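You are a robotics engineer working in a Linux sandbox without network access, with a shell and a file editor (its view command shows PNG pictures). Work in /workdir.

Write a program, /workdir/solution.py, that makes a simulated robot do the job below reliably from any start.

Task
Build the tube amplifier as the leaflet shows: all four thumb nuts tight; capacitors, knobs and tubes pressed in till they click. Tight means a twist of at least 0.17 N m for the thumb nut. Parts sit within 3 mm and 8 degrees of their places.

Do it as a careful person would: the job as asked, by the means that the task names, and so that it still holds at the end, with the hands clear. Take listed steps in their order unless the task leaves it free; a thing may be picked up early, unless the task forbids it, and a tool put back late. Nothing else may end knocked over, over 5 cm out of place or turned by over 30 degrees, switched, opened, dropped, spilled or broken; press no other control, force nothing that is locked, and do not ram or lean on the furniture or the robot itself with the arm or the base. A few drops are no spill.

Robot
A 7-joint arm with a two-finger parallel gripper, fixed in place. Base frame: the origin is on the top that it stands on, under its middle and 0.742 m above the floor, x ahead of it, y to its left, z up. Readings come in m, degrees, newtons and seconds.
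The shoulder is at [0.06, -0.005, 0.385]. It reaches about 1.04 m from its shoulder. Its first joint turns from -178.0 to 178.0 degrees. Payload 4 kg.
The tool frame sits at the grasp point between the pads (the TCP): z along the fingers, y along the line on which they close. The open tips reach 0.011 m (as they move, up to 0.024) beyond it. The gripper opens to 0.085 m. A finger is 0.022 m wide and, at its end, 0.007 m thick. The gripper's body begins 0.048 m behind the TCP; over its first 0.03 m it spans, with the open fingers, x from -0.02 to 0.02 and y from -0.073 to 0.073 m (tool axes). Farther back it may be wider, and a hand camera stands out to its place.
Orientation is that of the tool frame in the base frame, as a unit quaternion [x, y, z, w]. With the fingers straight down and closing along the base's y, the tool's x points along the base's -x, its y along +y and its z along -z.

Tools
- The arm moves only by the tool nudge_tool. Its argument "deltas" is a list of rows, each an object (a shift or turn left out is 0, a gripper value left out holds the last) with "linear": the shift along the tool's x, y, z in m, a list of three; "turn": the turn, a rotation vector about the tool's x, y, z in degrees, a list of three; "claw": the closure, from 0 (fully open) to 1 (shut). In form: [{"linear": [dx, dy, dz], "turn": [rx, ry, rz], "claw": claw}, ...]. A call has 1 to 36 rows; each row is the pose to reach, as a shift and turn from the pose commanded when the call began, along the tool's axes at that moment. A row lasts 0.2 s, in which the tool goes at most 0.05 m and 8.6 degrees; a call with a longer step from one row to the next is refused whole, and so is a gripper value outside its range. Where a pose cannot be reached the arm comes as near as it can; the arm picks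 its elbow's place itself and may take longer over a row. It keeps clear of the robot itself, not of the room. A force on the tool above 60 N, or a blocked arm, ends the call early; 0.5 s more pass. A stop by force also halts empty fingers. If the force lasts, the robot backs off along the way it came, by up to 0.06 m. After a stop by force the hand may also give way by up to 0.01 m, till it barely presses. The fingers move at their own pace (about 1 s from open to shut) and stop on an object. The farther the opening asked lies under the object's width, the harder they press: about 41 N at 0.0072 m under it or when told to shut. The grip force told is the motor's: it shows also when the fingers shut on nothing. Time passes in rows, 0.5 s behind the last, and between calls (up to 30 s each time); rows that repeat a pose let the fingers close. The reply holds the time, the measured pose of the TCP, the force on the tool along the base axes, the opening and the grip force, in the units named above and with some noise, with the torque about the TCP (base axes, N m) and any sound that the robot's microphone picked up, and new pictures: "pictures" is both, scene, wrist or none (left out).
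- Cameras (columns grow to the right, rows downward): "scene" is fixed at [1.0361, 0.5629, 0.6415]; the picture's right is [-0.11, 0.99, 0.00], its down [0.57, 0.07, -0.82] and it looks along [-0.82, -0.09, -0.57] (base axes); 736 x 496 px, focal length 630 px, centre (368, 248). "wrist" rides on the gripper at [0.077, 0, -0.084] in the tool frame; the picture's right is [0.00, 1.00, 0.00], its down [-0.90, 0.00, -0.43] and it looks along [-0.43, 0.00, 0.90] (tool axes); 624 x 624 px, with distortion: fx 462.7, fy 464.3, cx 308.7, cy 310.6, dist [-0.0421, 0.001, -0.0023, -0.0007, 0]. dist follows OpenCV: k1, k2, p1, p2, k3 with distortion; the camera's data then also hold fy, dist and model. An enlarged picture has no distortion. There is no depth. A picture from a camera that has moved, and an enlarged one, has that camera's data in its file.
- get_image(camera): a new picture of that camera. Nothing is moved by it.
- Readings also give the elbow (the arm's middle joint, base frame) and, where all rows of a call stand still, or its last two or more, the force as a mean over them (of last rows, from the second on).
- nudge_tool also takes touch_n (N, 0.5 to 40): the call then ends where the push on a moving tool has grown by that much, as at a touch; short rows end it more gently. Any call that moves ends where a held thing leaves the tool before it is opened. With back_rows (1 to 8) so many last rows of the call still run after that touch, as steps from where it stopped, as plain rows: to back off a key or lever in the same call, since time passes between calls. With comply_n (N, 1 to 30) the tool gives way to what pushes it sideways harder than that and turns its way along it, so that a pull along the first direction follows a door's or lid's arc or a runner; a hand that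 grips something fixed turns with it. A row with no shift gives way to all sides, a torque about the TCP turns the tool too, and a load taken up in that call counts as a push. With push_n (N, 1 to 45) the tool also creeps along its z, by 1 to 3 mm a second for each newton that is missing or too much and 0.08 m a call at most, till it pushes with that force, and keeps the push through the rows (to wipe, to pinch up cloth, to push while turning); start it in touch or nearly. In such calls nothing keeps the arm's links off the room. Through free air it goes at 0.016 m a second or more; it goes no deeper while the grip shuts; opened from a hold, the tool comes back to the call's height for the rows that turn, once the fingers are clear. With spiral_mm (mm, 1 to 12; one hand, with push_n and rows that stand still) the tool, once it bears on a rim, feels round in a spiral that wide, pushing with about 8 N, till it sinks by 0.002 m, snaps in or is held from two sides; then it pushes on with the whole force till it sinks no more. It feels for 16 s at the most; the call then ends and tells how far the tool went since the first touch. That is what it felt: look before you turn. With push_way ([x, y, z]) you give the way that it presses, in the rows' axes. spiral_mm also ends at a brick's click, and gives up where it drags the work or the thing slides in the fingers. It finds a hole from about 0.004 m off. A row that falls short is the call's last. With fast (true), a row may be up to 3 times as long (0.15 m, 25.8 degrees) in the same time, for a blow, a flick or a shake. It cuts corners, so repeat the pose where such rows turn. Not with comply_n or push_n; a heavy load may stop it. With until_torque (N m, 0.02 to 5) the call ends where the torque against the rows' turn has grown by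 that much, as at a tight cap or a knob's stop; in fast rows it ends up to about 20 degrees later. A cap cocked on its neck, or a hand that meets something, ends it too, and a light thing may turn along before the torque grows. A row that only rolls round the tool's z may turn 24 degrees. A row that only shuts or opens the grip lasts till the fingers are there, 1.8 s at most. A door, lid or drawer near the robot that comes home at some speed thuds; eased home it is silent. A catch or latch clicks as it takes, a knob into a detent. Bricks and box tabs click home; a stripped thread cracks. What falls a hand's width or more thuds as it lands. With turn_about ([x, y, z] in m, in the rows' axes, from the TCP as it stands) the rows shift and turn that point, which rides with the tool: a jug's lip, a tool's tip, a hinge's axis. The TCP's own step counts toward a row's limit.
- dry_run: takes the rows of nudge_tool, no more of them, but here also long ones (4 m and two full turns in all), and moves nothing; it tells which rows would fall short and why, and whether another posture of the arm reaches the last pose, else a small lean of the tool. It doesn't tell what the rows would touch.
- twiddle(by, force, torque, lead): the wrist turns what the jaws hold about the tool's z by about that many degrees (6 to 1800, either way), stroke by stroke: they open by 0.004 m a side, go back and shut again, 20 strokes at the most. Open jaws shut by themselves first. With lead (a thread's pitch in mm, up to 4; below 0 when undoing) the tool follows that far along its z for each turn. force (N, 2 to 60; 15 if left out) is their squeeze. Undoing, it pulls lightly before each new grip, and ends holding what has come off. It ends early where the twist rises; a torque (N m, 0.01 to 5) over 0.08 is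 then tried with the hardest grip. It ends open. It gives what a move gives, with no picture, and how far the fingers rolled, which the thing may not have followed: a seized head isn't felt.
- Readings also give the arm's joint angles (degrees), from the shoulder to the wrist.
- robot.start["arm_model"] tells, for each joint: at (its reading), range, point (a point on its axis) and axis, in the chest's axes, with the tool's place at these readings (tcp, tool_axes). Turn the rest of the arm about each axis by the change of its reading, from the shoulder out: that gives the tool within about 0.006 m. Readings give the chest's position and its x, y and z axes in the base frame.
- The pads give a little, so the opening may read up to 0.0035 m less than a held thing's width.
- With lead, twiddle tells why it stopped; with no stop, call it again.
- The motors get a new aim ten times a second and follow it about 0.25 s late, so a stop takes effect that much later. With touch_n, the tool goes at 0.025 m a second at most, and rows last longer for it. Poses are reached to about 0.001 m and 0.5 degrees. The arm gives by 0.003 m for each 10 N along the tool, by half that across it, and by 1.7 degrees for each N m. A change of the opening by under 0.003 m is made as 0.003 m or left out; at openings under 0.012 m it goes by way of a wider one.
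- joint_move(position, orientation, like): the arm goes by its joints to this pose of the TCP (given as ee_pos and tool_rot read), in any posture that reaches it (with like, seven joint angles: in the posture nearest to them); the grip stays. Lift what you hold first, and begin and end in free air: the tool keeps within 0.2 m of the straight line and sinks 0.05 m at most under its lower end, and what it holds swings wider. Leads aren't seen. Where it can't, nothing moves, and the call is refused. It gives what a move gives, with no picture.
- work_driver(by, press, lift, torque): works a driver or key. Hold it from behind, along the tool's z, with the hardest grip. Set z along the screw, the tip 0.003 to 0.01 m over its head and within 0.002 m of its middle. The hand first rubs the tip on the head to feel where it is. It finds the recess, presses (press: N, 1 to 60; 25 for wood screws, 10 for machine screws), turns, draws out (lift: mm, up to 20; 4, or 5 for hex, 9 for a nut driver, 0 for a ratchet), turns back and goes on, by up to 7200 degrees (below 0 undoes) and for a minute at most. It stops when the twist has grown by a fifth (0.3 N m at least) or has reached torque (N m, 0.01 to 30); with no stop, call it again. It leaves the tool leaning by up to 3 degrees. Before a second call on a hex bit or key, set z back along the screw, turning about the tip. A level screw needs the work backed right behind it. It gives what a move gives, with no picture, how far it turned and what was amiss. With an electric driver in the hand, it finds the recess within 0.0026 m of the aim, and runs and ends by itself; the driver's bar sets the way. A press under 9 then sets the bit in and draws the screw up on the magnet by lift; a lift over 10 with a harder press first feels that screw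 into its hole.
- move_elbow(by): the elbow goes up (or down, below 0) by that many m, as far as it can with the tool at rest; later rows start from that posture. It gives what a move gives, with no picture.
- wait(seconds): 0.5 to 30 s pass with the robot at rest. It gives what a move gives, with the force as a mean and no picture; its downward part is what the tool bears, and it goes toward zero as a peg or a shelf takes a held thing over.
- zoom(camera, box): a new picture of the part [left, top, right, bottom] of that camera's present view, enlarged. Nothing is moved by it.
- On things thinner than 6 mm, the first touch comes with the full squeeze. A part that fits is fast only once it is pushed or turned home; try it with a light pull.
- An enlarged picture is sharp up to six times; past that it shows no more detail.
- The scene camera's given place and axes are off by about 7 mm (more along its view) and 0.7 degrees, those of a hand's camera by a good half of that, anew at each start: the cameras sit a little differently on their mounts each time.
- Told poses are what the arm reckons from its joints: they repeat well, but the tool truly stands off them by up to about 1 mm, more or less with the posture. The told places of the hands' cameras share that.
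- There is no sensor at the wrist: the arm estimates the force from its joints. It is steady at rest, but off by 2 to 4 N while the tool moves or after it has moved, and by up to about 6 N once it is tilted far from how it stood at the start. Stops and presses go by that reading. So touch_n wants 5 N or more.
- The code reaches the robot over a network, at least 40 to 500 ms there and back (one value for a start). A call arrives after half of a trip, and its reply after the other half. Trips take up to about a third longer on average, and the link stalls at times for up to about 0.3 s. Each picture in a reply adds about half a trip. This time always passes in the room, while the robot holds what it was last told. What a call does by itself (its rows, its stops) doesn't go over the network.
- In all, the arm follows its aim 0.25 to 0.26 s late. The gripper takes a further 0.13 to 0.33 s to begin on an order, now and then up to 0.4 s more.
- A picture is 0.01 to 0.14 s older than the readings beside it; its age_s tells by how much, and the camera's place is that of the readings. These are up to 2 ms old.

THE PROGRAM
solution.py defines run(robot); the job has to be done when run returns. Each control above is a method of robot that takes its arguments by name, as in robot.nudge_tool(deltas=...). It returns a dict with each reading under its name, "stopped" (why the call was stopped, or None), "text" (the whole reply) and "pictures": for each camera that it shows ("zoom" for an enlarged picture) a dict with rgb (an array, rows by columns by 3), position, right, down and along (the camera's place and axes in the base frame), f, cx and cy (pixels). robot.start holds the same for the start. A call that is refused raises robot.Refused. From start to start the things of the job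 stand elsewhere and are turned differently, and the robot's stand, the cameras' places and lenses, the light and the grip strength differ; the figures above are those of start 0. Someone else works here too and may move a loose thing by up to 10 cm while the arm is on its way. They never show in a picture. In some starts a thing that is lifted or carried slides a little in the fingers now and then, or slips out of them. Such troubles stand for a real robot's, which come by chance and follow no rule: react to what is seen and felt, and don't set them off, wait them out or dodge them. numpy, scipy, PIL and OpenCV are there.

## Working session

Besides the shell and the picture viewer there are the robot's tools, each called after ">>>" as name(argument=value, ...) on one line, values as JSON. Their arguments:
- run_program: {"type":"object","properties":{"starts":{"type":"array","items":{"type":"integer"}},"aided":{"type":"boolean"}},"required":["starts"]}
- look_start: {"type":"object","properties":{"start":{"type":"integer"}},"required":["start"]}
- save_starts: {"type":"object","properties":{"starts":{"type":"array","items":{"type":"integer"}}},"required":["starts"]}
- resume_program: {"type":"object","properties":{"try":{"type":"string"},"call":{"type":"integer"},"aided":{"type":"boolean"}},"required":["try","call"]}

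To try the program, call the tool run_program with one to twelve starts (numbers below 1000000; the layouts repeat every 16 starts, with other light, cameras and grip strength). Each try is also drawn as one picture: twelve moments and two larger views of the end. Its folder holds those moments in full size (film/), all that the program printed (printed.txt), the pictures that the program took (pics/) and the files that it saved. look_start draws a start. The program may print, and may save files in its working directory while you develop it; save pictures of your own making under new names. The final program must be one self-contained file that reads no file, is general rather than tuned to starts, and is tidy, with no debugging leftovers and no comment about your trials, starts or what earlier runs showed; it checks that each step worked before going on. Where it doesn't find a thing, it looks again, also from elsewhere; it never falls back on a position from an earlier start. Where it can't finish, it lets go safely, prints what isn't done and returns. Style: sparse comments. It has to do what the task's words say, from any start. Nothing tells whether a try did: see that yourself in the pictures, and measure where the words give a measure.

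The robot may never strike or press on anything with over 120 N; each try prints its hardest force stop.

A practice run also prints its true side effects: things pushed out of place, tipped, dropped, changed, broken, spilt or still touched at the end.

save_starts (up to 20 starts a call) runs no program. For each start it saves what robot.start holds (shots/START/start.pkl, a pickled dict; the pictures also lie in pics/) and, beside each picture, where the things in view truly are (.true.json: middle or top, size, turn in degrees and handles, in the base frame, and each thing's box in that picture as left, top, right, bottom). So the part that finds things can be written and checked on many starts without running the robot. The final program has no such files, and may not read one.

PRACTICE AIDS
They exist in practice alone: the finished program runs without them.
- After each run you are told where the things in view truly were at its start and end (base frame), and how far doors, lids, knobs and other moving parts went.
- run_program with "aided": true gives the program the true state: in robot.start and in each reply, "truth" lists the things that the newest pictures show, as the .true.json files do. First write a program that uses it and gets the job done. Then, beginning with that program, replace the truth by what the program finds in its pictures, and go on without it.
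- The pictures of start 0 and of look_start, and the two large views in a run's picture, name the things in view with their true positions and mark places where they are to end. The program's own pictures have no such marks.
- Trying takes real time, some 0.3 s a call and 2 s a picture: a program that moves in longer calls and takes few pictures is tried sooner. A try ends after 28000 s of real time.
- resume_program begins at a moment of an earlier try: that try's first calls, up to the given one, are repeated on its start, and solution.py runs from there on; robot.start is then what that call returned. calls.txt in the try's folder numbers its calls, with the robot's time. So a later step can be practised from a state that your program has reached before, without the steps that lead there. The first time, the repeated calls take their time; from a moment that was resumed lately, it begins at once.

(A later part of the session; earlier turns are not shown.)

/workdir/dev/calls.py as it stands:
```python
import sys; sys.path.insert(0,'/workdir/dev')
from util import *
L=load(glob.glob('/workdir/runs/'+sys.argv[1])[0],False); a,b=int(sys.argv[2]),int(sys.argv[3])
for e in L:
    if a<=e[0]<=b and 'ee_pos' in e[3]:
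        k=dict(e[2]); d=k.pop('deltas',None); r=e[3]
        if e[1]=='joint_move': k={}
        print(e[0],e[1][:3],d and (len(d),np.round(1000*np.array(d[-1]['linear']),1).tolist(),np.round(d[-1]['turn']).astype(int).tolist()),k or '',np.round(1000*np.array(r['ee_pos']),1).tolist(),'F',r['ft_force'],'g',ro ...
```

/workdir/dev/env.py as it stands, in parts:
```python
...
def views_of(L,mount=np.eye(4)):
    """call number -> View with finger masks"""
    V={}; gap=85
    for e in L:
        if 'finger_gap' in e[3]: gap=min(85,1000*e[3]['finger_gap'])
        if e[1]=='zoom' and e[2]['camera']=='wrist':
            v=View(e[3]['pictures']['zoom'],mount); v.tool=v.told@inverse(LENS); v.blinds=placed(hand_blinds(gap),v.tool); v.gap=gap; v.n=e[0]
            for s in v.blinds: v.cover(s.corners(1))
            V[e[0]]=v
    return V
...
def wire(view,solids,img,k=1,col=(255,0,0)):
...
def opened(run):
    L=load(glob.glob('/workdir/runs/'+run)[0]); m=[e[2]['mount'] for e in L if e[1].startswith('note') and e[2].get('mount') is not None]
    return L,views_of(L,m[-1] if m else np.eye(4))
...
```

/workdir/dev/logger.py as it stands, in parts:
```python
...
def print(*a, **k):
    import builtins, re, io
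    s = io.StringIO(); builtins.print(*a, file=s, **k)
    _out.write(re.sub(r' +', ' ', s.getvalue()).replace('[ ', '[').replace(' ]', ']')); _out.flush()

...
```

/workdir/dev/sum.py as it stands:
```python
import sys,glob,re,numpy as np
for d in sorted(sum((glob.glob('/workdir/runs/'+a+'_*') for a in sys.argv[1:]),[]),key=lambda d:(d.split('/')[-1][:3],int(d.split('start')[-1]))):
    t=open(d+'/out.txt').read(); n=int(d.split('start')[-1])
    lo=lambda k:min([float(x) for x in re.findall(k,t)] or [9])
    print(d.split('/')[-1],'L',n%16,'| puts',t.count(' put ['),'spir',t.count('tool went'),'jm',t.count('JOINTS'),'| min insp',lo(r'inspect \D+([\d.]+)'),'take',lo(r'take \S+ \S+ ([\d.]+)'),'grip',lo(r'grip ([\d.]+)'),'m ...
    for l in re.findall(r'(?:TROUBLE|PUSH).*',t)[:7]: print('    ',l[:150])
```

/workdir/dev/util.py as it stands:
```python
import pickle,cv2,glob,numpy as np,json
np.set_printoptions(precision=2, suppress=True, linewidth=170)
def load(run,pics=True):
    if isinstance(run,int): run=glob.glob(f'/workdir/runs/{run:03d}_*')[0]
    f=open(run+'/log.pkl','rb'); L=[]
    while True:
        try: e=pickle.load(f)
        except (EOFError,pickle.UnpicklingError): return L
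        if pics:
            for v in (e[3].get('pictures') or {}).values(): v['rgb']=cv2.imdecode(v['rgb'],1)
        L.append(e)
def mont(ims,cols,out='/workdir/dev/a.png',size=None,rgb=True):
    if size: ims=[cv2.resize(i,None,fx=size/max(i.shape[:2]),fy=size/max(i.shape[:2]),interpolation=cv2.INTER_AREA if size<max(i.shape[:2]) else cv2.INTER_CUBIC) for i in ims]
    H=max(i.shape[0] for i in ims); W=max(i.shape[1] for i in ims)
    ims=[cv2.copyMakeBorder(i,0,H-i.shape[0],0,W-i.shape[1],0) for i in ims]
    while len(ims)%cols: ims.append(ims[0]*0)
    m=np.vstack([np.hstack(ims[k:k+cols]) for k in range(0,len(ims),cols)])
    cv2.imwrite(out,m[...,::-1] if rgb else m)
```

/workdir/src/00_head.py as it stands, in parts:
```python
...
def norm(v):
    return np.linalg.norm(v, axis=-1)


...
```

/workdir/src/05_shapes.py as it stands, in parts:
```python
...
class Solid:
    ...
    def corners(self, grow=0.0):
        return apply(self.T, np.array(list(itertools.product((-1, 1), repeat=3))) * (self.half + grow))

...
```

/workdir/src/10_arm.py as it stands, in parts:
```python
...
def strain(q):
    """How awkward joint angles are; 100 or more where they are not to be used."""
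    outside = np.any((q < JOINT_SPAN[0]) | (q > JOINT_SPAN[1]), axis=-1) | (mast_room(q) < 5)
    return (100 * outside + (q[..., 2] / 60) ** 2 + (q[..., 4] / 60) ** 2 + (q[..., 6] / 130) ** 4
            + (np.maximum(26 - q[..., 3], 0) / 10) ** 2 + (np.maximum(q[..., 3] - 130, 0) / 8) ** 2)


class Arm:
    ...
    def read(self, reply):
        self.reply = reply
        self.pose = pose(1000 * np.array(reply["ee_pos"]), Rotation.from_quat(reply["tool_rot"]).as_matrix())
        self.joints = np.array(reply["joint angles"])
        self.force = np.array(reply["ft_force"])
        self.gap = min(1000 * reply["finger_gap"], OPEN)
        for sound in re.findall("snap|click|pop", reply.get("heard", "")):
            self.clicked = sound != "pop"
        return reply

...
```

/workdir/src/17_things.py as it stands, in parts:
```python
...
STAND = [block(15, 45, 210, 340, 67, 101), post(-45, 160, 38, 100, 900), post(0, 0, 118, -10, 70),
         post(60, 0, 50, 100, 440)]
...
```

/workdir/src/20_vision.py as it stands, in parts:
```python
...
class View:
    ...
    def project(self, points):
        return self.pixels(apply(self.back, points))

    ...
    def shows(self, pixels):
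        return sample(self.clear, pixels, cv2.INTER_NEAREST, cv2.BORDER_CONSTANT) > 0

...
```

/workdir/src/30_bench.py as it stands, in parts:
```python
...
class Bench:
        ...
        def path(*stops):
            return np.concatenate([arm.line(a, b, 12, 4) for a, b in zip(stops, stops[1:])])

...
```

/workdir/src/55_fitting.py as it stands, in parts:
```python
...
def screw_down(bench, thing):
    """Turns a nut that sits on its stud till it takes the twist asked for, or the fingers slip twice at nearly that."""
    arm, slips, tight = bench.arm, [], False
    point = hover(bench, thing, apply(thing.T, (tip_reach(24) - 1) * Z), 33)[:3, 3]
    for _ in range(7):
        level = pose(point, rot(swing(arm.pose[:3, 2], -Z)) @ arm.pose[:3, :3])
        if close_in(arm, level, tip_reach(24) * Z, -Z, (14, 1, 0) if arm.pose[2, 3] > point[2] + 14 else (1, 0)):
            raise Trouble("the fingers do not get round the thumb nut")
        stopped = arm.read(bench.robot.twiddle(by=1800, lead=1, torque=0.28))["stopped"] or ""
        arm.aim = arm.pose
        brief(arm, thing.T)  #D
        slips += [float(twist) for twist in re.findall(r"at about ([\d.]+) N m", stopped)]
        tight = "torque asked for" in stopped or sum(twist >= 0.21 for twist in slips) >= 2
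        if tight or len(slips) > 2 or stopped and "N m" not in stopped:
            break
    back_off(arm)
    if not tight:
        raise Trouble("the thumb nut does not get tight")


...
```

```bash
cd /workdir; python3 dev/sum.py 030; cat > dev/lean.py <<'EOF'
import sys; sys.path.insert(0,'dev')
from util import *
import re,collections
for run in sorted(glob.glob(f'runs/{sys.argv[1]}_*')):
    L=load(run,False); H=collections.Counter(); F=0; tw=[]
    for e in L:
        t=e[3].get('text','')
        if 'leant' in t or 'blocked' in t: print('  !',e[0],e[1],[l for l in t.split('\n') if 'leant' in l or 'blocked' in l or 'joint an' in l])
        if e[3].get('heard'): H[re.sub(r'[\d.]+','',e[3]['heard'])[:40]]+=1
        if 'ft_force' in e[3]: F=max(F,np.linalg.norm(e[3]['ft_force']))
        if e[1]=='twiddle':
            s=e[3]['stopped'] or ''; tw.append('T' if 'torque asked' in s else ''.join(re.findall(r'at about ([\d.]+) N m',s)) or s[:30] or '-')
    print(run[5:],round(F),dict(H),' '.join(tw))
EOF
python3 dev/lean.py 030
```

```text
030_start96 L 0 | puts 6 spir 0 jm 4 | min insp 0.38 take 0.75 grip 0.64 mark 0.8 seat 0.7 | The amplifier is built.
     TROUBLE 698 tube: the tube slides in the fingers
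030_start97 L 1 | puts 3 spir 2 jm 0 | min insp 0.56 take 0.72 grip 0.75 mark 0.75 seat 0.72 | The amplifier is built.
     PUSH thumb nut 85 False None [-36.4 -15.6 0.3] [-37. -15.1 0.] 483
030_start98 L 2 | puts 5 spir 1 jm 2 | min insp 0.01 take 0.0 grip 0.72 mark 0.76 seat 0.68 | The amplifier is built.
     TROUBLE 356 thumb nut: the thumb nut is not where it was
     TROUBLE 466 thumb nut: the arm stopped on its way (stopped in row 5: the held thing left the tool; the commanded pose is now the measured one)
030_start103 L 7 | puts 4 spir 1 jm 1 | min insp 0.43 take 0.72 grip 0.75 mark 0.75 seat 0.71 | The amplifier is built.
     TROUBLE 698 tube: the fingers have missed the tube
030_start104 L 8 | puts 5 spir 1 jm 2 | min insp 0.04 take 0.0 grip 0.68 mark 0.77 seat 0.21 | The amplifier is built.
     TROUBLE 141 capacitor: the capacitor is not where it was
     TROUBLE 234 spacer: the arm stopped on its way (stopped in row 9: the held thing left the tool; the commanded pose is now the measured one)
     TROUBLE 316 spacer: the spacer does not sit as it should
030_start106 L 10 | puts 4 spir 0 jm 7 | min insp 0.15 take 0.0 grip 0.68 mark 0.75 seat 0.72 | The amplifier is built.
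     TROUBLE 295 spacer: the fingers do not get round the spacer
     TROUBLE 307 spacer: the spacer is not where it was
     TROUBLE 319 spacer: the spacer is not where it was
     TROUBLE 329 spacer: there is no free way
     TROUBLE 350 spacer: there is no free way
     TROUBLE 590 thumb nut: the arm stopped on its way (stopped in row 12: the held thing left the tool; the commanded pose is now the measured one)
030_start107 L 11 | puts 6 spir 3 jm 8 | min insp 0.29 take 0.75 grip 0.68 mark 0.77 seat 0.69 | The amplifier is built.
     PUSH tube 0 False None [36.9 -14.7 0.2] [37.2 -14.6 0.] 772
     PUSH tube 85 False None [31.3 24.4 0.3] [31.4 24.7 0.] 783
030_start109 L 13 | puts 2 spir 1 jm 3 | min insp 0.07 take 0.78 grip 0.75 mark 0.77 seat 0.69 | The amplifier is built.
     PUSH tube 85 False None [18.4 -36.2 0.] [18.3 -35.6 0.] 686
     PUSH tube 0 False None [22.7 -32.9 0.6] [22.2 -33.3 0.] 697
     PUSH tube 85 False None [12.8 -37.4 1.7] [12.3 -38.1 0.] 711
     PUSH tube 85 False None [8.5 -31.8 3.8] [12.1 -38.1 0.] 722
     PUSH tube 0 False None [38.9 6.4 -0.7] [39.4 6.7 0.] 748
     PUSH tube 0 False None [39.5 -3.8 -0.1] [39.9 -3.4 0.] 771
030_start103 30 {'snap': 7} - - T - - T - - T - - T
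030_start104 23 {'snap': 7, 'thud': 1} - - T - - T - - T - - T
030_start106 28 {'snap': 7, 'thud': 1} - - T - - T - - T - - T
030_start107 28 {'snap': 7} - - T - - T - - T - - T
030_start109 38 {'snap': 7} - - T - - T - - T - - T
030_start96 29 {'snap': 7} - - T - - T - - T - - T
030_start97 29 {'snap': 7} - - T - - T - - T - - T
030_start98 29 {'snap': 7} - - T - - T - - T - - T
```

View /workdir/runs/030_start104/film.png

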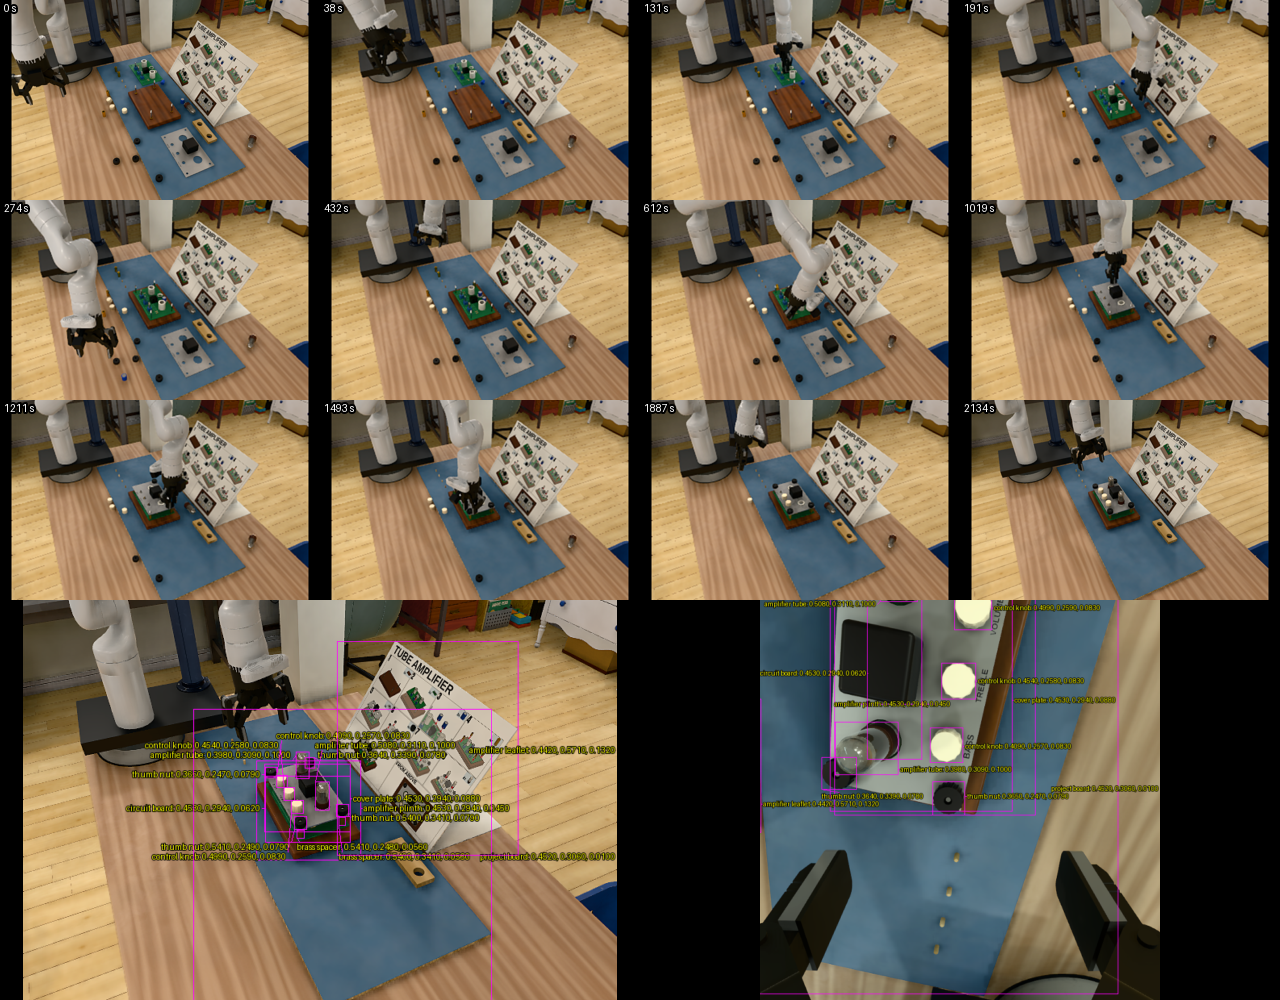

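```bash
cd /workdir; grep "^S" runs/030_start106/out.txt | grep -v STATE | head -24; grep -B8 -A75 "TROUBLE 295" runs/030_start106/out.txt | cut -c1-190
```

```text
S plinth 0.9 [0.3 -10.3 -0.] t0 h-0.2
S circuit board 0.99 [-259.8 60. -0.] t0 h0.0
S cover plate 1.0 [270.3 4.7 0.] t0 h-0.0
S capacitor 0.58 [-111.7 105.1 8.6] t86 h-7.9
S capacitor 0.6 [-60.7 89.1 8.8] t88 h-161.5
S thumb nut 0.78 [231.2 -100.2 5.9] t0 h-31.8
S thumb nut 0.75 [300.3 -144.1 5.9] t0 h-31.8
S thumb nut 0.7 [177.4 -165.5 3.5] t37 h-90.9
S thumb nut 0.71 [233.7 -169.3 1.8] t28 h-91.4
S knob 0.73 [31.5 -188.8 -0.1] t0 h-31.8
S knob 0.76 [96.3 -143.3 8.6] t0 h-31.8
S knob 0.75 [-44.2 -174.7 -0.2] t0 h-31.8
S tube 0.54 [255.4 114.8 37.] t0 h-31.8
S? tube 0.43 0.49 [87.5 134.4 13.1] t92 h-75.6
S spacer 0.73 [-241.8 -200.2 5.1] t0 h-31.8
S spacer 0.71 [11.6 -235.3 5.2] t0 h-31.8
S spacer 0.81 [-334.7 -75.1 14.2] t0 h-31.8
S? spacer 0.38 0.52 [-291. -174.7 -2.8] t90 h-90.4
S thumb nut 0.72 [-38.5 -101.4 6.] t0 h-31.8
 grip 0.96 [-0. -0. -0.1] [0.1 0.1 -0.] 
 grip 1.0 [0. -0. -0.] [-0. -0. 0.] 
 mark 0.92 [-0.07 -0.06] 0.0 0.5
 lag [0.1 -0.2 0.4]  > [0.4 0.5 0.1] F [-1.7 -0.1 2.] T [0.03, -0.15, 0.22] 12.7 stopped in row 36: touch
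 seat 0.94 [0.2 -0.3 -0.2] 0.0 home 
== spacer (-88, -46) t 593.2
STATE 11 call 286
inspect spacer 0.61 [-290.9 -174.1 -2.9] t90 h-90.4 up 0.0 
 take -45 10.9 0.97 [-0.04 -0.03] TROUBLE 295 spacer: the fingers do not get round the spacer
== spacer (-88, -46) t 618.0
STATE 11a call 297
plinth 0.82 [1.2 -9.2 31.] t0 h0.0 [0.36 1.21 -0.]
inspect spacer 0.45 [-290.9 -174.1 2.8] t58 h-89.7 up 0.54 
 take -60 6.9 0.0 [0. 0.] TROUBLE 307 spacer: the spacer is not where it was
== spacer (-88, -46) t 645.5
STATE 11ab call 309
plinth 0.84 [1.1 -9.3 31.] t0 h0.0 [0.3 1.12 -0.]
inspect spacer 0.43 [-290.8 -173.2 6.] t41 h-88.2 up 0.75 
 take 45 8.7 0.24 [0.25 0.57] TROUBLE 319 spacer: the spacer is not where it was
== spacer (-88, -46) t 675.4
STATE 11abc call 321
plinth 0.82 [1.2 -9.3 31.] t0 h0.0 [0.41 1.11 -0.]
inspect spacer 0.59 [-291.2 -174.5 -3.2] t90 h-90.4 up -0.0 
STATE noway329 call 329
TROUBLE 329 spacer: there is no free way
== spacer (-88, -46) t 701.7
STATE 11abcd call 331
plinth 0.83 [1.2 -9.3 31.] t0 h0.0 [0.38 1.16 0.]
inspect spacer 0.53 [-291. -174.3 -3.1] t90 h89.7 up -0.01 
 JOINTS 2 [82. 87. -40. 87. 46. 92. 154.]  take 30 15.1 0.98 [-0.05 -0.39]  lag [-0. 0.3 -0.4] gap 12.0 38.9 [0.8 0.5 -1.8]
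 grip 0.92 [0.3 -0. -0.1] [-0.3 0.1 0.2] 
STATE noway350 call 350
TROUBLE 350 spacer: there is no free way
== spacer (-88, -46) t 757.3
STATE 11abcde call 354
STATE noway354 call 354
look there is no free way
 JOINTS 1 [69. 42. -17. 115. 2. 46. 79.] inspect spacer 0.69 [-291.7 -174.7 1.1] t71 h89.5 up 0.32 
plinth 0.83 [1.3 -9.2 31.] t0 h0.0 [0.37 1.3 0.]
inspect spacer 0.67 [-291.6 -174.8 1.1] t71 h88.8 up 0.32 
 JOINTS 2 [93. 66. -15. 106. 30. 54. -12.]  take -30 5.4 1.0 [-0.15 0.77]  lag [-0. 0.2 -0.] gap 12.0 38.5 [-0.6 1.7 0.2]
 grip 0.97 [-0.4 -0. 0.5] [0.4 0.2 0.2] 
 grip 0.95 [-0.8 0. -0.3] [-0.1 -3.3 -0.] 
 mark 1.0 [0.34 0.31] 12.0 0.44
 lag [-0.3 -0. 0.2]  > [-0.6 0.8 0.4] F [0. 3.6 1.2] T [-0.29, 0.01, 0.1] 12.0 stopped in row 35: touch
 seat 0.94 [-0.4 0.3 -0.2] 0.2 home 
== cover plate (0, 0) t 846.1
STATE 10 call 398
studs 0.95 [0.09 0.05 -0.] 
inspect cover plate 1.0 [270.4 4.7 -0.] t0 h0.0
 take -20 2.1 1.0 [0.12 0.15]  lag [-0.5 0.3 0.2] gap 46.0 38.1 [-1.3 3.1 0.4]
 grip 1.0 [-0. -0. 0.3] [-0.2 0. 0.] 
 grip 1.0 [-0. 0. 0.] [0. -0. 0.] 
 lag [0.1 0. 0.1]  > [-0. 0.8 -0.2] F [-1.7 2.4 -1.5] T [-0.34, -0.26, -0.24] 46.0 stopped in row 13: touch
 seat 0.96 [-0.2 0.4 -0.2] 0.0 home 
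== thumb nut (-88, 46) t 897.2
STATE 9 call 432
inspect thumb nut 0.65 [231.2 -100.1 5.5] t0 h-31.8 up 1.0 
 take 0 1.9 0.85 [0.02 -0.2]  lag [-0. -0.9 -0.2] gap 24.8 38.5 [0.7 3. 0.3]
 grip 0.94 [0.8 -0. -0.9] [-0. -0.3 -0.] 
 grip 0.94 [-0. -0. 0.] [0. 0.1 0.] 
 mark 0.89 [0.27 0.34] 0.0 0.5
 lag [-0.3 0.8 -0.2]  > [-0.4 -0.1 6.2] F [-0.4 2.7 1.3] T [-0.39, 0.13, 0.05] 24.8 stopped in row 5: touch
 lag [-0.3 -0.1 -0.5]  > [-0.4 -0.8 21.1] F [1.2 2.2 1.7] T [-0.41, 0.29, -0.05] 37.5 strokes: 6
 lag [0.4 0. -0.3]  > [-0.5 -1. 21.] F [0.2 2.4 0.9] T [-0.38, 0.19, -0.03] 37.5 strokes: 5
 lag [-0.6 -0.4 0.2]  > [-0.2 -0.5 21.8] F [0.3 3.4 0.4] T [-0.46, 0.24, -0.02] 37.2 strokes: 7|stopped: the twist at the wrist rose to the torque asked for
 seat 0.72 [-0.3 -0.4 -0.3] 0.6 home 
== thumb nut (88, 46) t 1155.1
STATE 8 call 473
inspect thumb nut 0.55 [233.9 -169.5 1.9] t27 h-90.0 up 0.89 
 take 0 2.6 0.86 [-0.09 0.03]  lag [0.2 0.1 -0.] gap 24.8 38.7 [-0.9 1.2 2.]
 grip 0.94 [0.1 -0. -0.3] [-0.1 -1. -0.] 
 grip 0.9 [-0. -0. 0.] [0. -0. 0.] 
 mark 0.75 [0.15 -0.22] 0.0 0.5
 lag [0.1 0.7 0.3]  > [0.2 0.2 6.] F [-0.5 -0.1 0.4] T [-0.07, 0.03, -0.02] 24.8 stopped in row 7: touch
 lag [-0.1 0. -0.1]  > [0.1 0.4 21.] F [-0.1 3.2 -0.2] T [-0.31, 0.09, 0.13] 37.5 strokes: 6
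 lag [-0.1 0.1 -0.7]  > [-0.3 -0.4 22.5] F [-0.4 0.3 -0.2] T [-0.19, 0.0, 0.0] 37.5 strokes: 5
 lag [0.5 -0.5 0.]  > [0.5 0.1 21.7] F [0.4 1.9 -1.6] T [-0.24, 0.18, 0.07] 38.0 strokes: 6|stopped: the twist at the wrist rose to the torque asked for
 seat 0.73 [0.1 -0.3 -0.1] 1.2 home 
== thumb nut (88, -46) t 1400.8
STATE 7 call 514
inspect thumb nut 0.57 [177.9 -166.1 2.6] t35 h-89.9 up 0.82 
 take 0 2.8 0.84 [-0.45 0.16]  lag [-1. 0.5 0.2] gap 24.0 38.7 [0.5 3.4 0.4]
 grip 0.93 [0.3 -0. -0.7] [-0. -1.3 0.] 
```

```bash
cd /workdir; grep "^S.*spacer" runs/027_start74/out.txt; python3 dev/calls.py 030_start106 286 372 170 | grep -v "wai " | head -70; cat > dev/t.py <<'EOF'
from env import *
L,V=opened('030_start106'); ims=[L[0][3]['pictures']['scene']['rgb']]
for n in V:
    if 286<n<360 and len(ims)<20 and V[n].focal[0]>500: im=V[n].rgb.copy(); cv2.putText(im,f'{n}',(5,30),0,1,(255,0,255),2); ims.append(im)
mont(ims,5,size=380)
EOF
python3 dev/t.py
```

```text
S spacer 0.65 [-242.1 -199.5 6.2] t0 h-31.7
S spacer 0.72 [11. -235. 6.5] t0 h-31.7
S spacer 0.77 [-334.9 -75.1 13.8] t0 h-31.7
S? spacer 0.5 0.61 [-291. -173.8 -2.7] t91 h-90.3
287 nud (10, [-356.9, -153.0, 32.3], [-6, -21, -49])  [13.6, 247.8, 149.1] F [-0.3, 0.8, 0.1] g 85.3  
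289 nud (18, [-50.0, 72.4, -3.7], [19, -23, 133])  [95.9, 217.3, 155.3] F [0.6, 1.9, 1.3] g 85.3  
291 nud (23, [-46.4, -65.3, 105.1], [-68, 23, -129])  [43.6, 273.1, 47.9] F [-0.7, -0.1, -1.1] g 22.7  
293 nud (4, [-0.0, -0.1, 19.0], [0, 0, 0]) {'touch_n': 9} [50.4, 262.1, 34.5] F [-0.3, 0.8, 0.0] g 22.7  
294 nud (2, [-0.3, 0.5, 9.4], [0, 0, 0]) {'touch_n': 9} [55.0, 256.4, 28.5] F [0.4, 0.5, 0.2] g 22.7  
295 nud (6, [0.3, -0.1, 11.9], [0, 0, 0]) {'touch_n': 9} [56.9, 253.1, 24.6] F [0.6, -0.2, 1.2] g 22.7 stopped in row 6: the force on the tool changed by as much as was asked; the commanded pose now lies on the row's line, as far along as the tool got 
296 nud (5, [0.0, 0.0, -45.0], [0, 0, 0])  [40.1, 281.2, 56.8] F [0.7, 0.4, 0.5] g 22.7  
298 nud (11, [-39.0, 233.9, -236.4], [-16, 45, -5])  [166.5, 522.6, 251.5] F [-1.5, 0.3, 0.0] g 85.3  
300 nud (14, [-110.1, 51.6, 17.2], [20, 8, 106])  [280.6, 475.8, 248.2] F [-0.6, 2.8, -0.1] g 85.3  
302 nud (11, [-344.6, 105.2, 54.4], [-16, -31, -73])  [12.9, 248.2, 149.5] F [0.3, 0.0, -0.3] g 85.3  
304 nud (18, [-49.8, 73.2, -3.8], [19, -23, 133])  [96.9, 218.8, 155.8] F [-0.4, 1.5, 1.9] g 85.3  
306 nud (11, [3.6, -61.9, 74.9], [4, 3, 39])  [93.4, 248.0, 63.2] F [0.8, 1.3, 1.0] g 22.7  
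308 nud (5, [0.0, 0.0, -45.0], [0, 0, 0])  [110.8, 258.0, 104.0] F [-0.2, -0.5, 1.3] g 22.7  
310 nud (11, [-167.4, -150.5, -246.7], [29, 8, -62])  [285.1, 505.1, 244.8] F [-2.0, 1.3, -2.1] g 85.3  
312 nud (18, [-119.6, 5.1, -8.8], [-7, 10, -143])  [166.6, 522.1, 250.6] F [-1.6, 3.1, 0.6] g 85.3  
314 nud (7, [-75.4, -236.6, 79.7], [14, 0, -22])  [60.9, 319.4, 124.1] F [0.1, 1.6, 0.6] g 85.3  
316 nud (25, [-48.4, -86.7, -33.6], [-17, 26, -164])  [64.0, 223.6, 164.4] F [0.8, 0.7, -0.2] g 85.3  
318 nud (24, [10.6, -65.2, 73.5], [1, 1, -143])  [89.3, 247.3, 71.8] F [0.0, 1.6, -0.9] g 23.5  
320 nud (5, [0.0, -0.0, -45.0], [0, 0, 0])  [102.8, 255.5, 114.0] F [1.3, -0.1, 0.6] g 23.5  
322 nud (10, [234.7, 57.8, -191.5], [-32, 10, -32])  [160.9, 529.9, 243.7] F [-0.3, 0.4, -0.6] g 85.3  
324 nud (14, [-119.6, 51.6, -3.0], [14, 3, 107])  [280.0, 476.3, 249.1] F [0.5, 1.9, 1.3] g 85.3  
326 nud (9, [-307.6, 145.5, 7.2], [-29, -21, 33])  [68.3, 216.9, 183.8] F [1.0, 0.2, 1.2] g 85.3  
328 nud (30, [-16.5, -3.5, 41.5], [27, 6, 176])  [39.4, 211.3, 151.5] F [-1.0, 0.6, 1.5] g 85.3  
330 nud (5, [0.0, -0.0, -45.0], [0, 0, 0])  [40.6, 226.9, 193.3] F [-1.1, 0.6, 1.4] g 85.3  
332 nud (9, [-125.8, 262.3, -155.3], [-34, 4, 49])  [161.7, 529.7, 242.7] F [-0.8, 2.2, 0.1] g 85.3  
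334 nud (14, [-119.6, 51.6, -3.0], [14, 3, 107])  [280.3, 476.5, 248.2] F [0.9, 1.6, 1.7] g 85.3  
336 nud (11, [-344.8, 105.8, 54.6], [-16, -31, -73])  [13.3, 249.4, 149.1] F [0.7, 1.5, 0.9] g 85.3  
338 nud (19, [-15.9, 31.3, -25.9], [20, -17, 140])  [49.1, 246.6, 173.6] F [0.2, 1.2, 1.0] g 85.3  
340 joi None  [16.1, 453.8, 289.7] F [0.3, -0.7, -0.2] g 85.3  
341 joi None  [41.6, 278.5, 169.7] F [0.4, 0.6, 0.9] g 85.3  
342 nud (11, [-116.3, -0.0, 66.3], [0, 0, 0])  [41.5, 278.0, 35.6] F [0.7, -0.1, -0.1] g 22.7  
344 nud (4, [0.2, 0.3, 19.3], [0, 0, 0]) {'touch_n': 9} [50.3, 262.9, 26.3] F [1.1, 1.0, 1.1] g 22.7  
345 nud (2, [-0.1, -0.1, 9.2], [0, 0, 0]) {'touch_n': 9} [54.0, 257.4, 21.6] F [1.2, 1.6, 2.0] g 22.7  
346 nud (7, [0.5, 0.1, 12.6], [0, 0, 0]) {'touch_n': 9} [60.1, 247.3, 15.9] F [0.5, 2.0, 0.7] g 22.7  
347 nud (2, [-0.2, 0.1, 3.8], [0, 0, 0]) {'touch_n': 9} [61.6, 244.3, 14.2] F [0.8, 0.6, -1.7] g 22.7  
348 nud (1, [0.0, -0.0, 0.0], [0, 0, 0])  [61.4, 244.4, 14.1] F [0.8, 0.5, -1.8] g 12.0  
349 nud (4, [13.9, -0.0, -7.9], [0, 0, 0]) {'touch_n': 12} [61.5, 245.1, 30.3] F [-0.8, 1.5, -0.9] g 12.0  
351 nud (21, [-35.0, -0.0, 20.0], [0, 0, 0]) {'touch_n': 7} [61.2, 244.6, 22.6] F [0.8, 0.9, -0.8] g 12.0 stopped in row 7: the force on the tool changed by as much as was asked; the commanded pose now lies on the row's line, as far along as the tool got 
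352 nud (1, [0.0, 0.0, 0.0], [0, 0, 0])  [61.2, 244.6, 22.6] F [0.8, 0.9, -0.6] g 20.0  
353 nud (5, [0.0, 0.0, -45.0], [0, 0, 0])  [40.5, 278.3, 45.2] F [0.3, -0.5, -0.7] g 20.0  
355 nud (4, [108.7, 0.1, -62.0], [0, 0, 0])  [40.9, 277.7, 170.3] F [0.4, 1.2, -1.3] g 20.0  
356 joi None  [57.8, 291.3, 169.8] F [-1.0, 1.4, 0.7] g 20.0  
357 nud (8, [-3.9, 13.7, 32.3], [0, 0, 0])  [56.8, 291.0, 134.6] F [2.3, 0.7, 0.4] g 85.3  
359 nud (5, [-142.8, -74.9, 8.3], [-9, 12, -11])  [173.9, 179.2, 140.2] F [0.6, 0.1, 0.9] g 85.3  
361 nud (14, [-34.2, 262.3, -178.8], [-26, 30, 96])  [302.4, 456.3, 237.1] F [0.5, 0.1, 1.5] g 85.3  
363 nud (10, [0.7, -145.2, 61.2], [-20, -19, -69])  [163.0, 529.1, 244.5] F [-1.7, 1.8, -1.5] g 85.3  
365 nud (8, [-139.8, -255.3, 24.7], [24, -10, -16])  [76.3, 263.7, 153.3] F [0.1, 1.8, 0.2] g 85.3  
367 nud (30, [-86.1, -41.8, 46.9], [-46, 27, -159])  [126.4, 174.5, 125.1] F [1.9, 0.9, 2.0] g 85.3  
369 nud (2, [-14.0, 23.7, -35.0], [0, 0, 0])  [127.3, 175.1, 170.5] F [2.0, 0.3, 1.3] g 85.3  
370 joi None  [97.0, 209.5, 231.0] F [0.1, -0.5, 0.9] g 85.3  
371 joi None  [47.6, 266.9, 170.3] F [0.1, 1.0, 0.7] g 85.3  
372 nud (10, [77.1, 0.0, 88.2], [0, 0, 0])  [48.6, 267.2, 52.9] F [-0.5, 0.8, 0.2] g 22.5  
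```

View /workdir/dev/a.png

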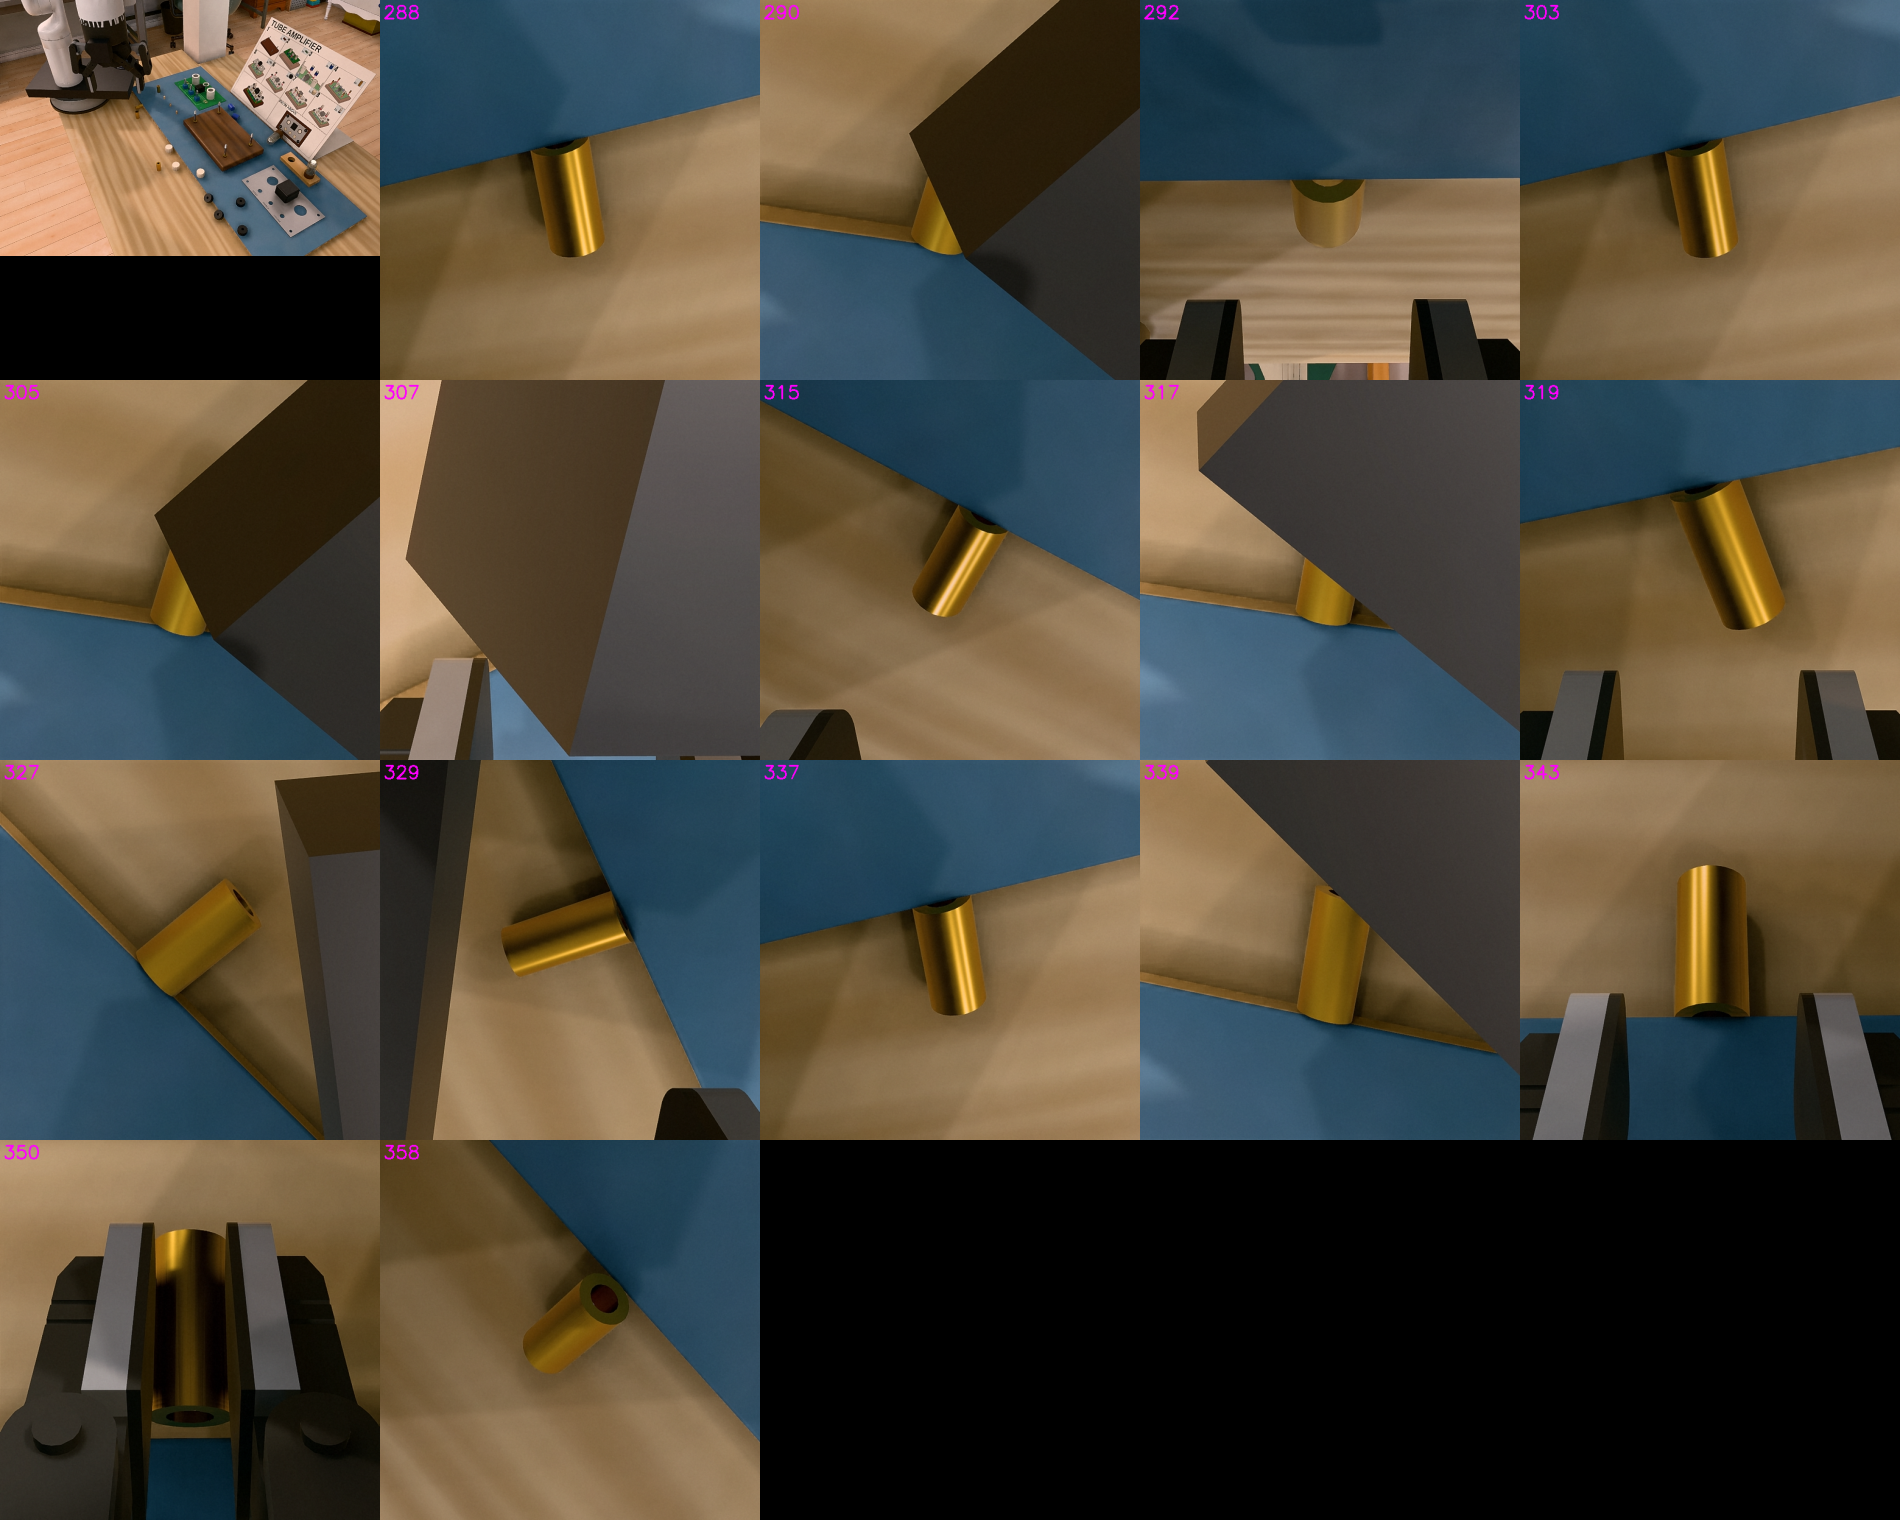

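```bash
cd /workdir; cat > dev/t.py <<'EOF'
from env import *
L,V=opened('030_start106'); ims=[]
for n in (290,307,317,327,329,339): 
    im=wire(V[n],STAND[:1],V[n].rgb.copy()); cv2.putText(im,f'{n}',(5,30),0,1,(255,0,255),2); ims.append(im)
for n in V:
    v=V[n]
    if v.focal[0]<500 and v.shows(v.project(STAND[0].corners())).sum()>=3 and len(ims)<12: ims.append(wire(v,STAND,v.rgb.copy()))
mont(ims,4,size=450)
EOF
python3 dev/t.py
```

```text
(no output)
```

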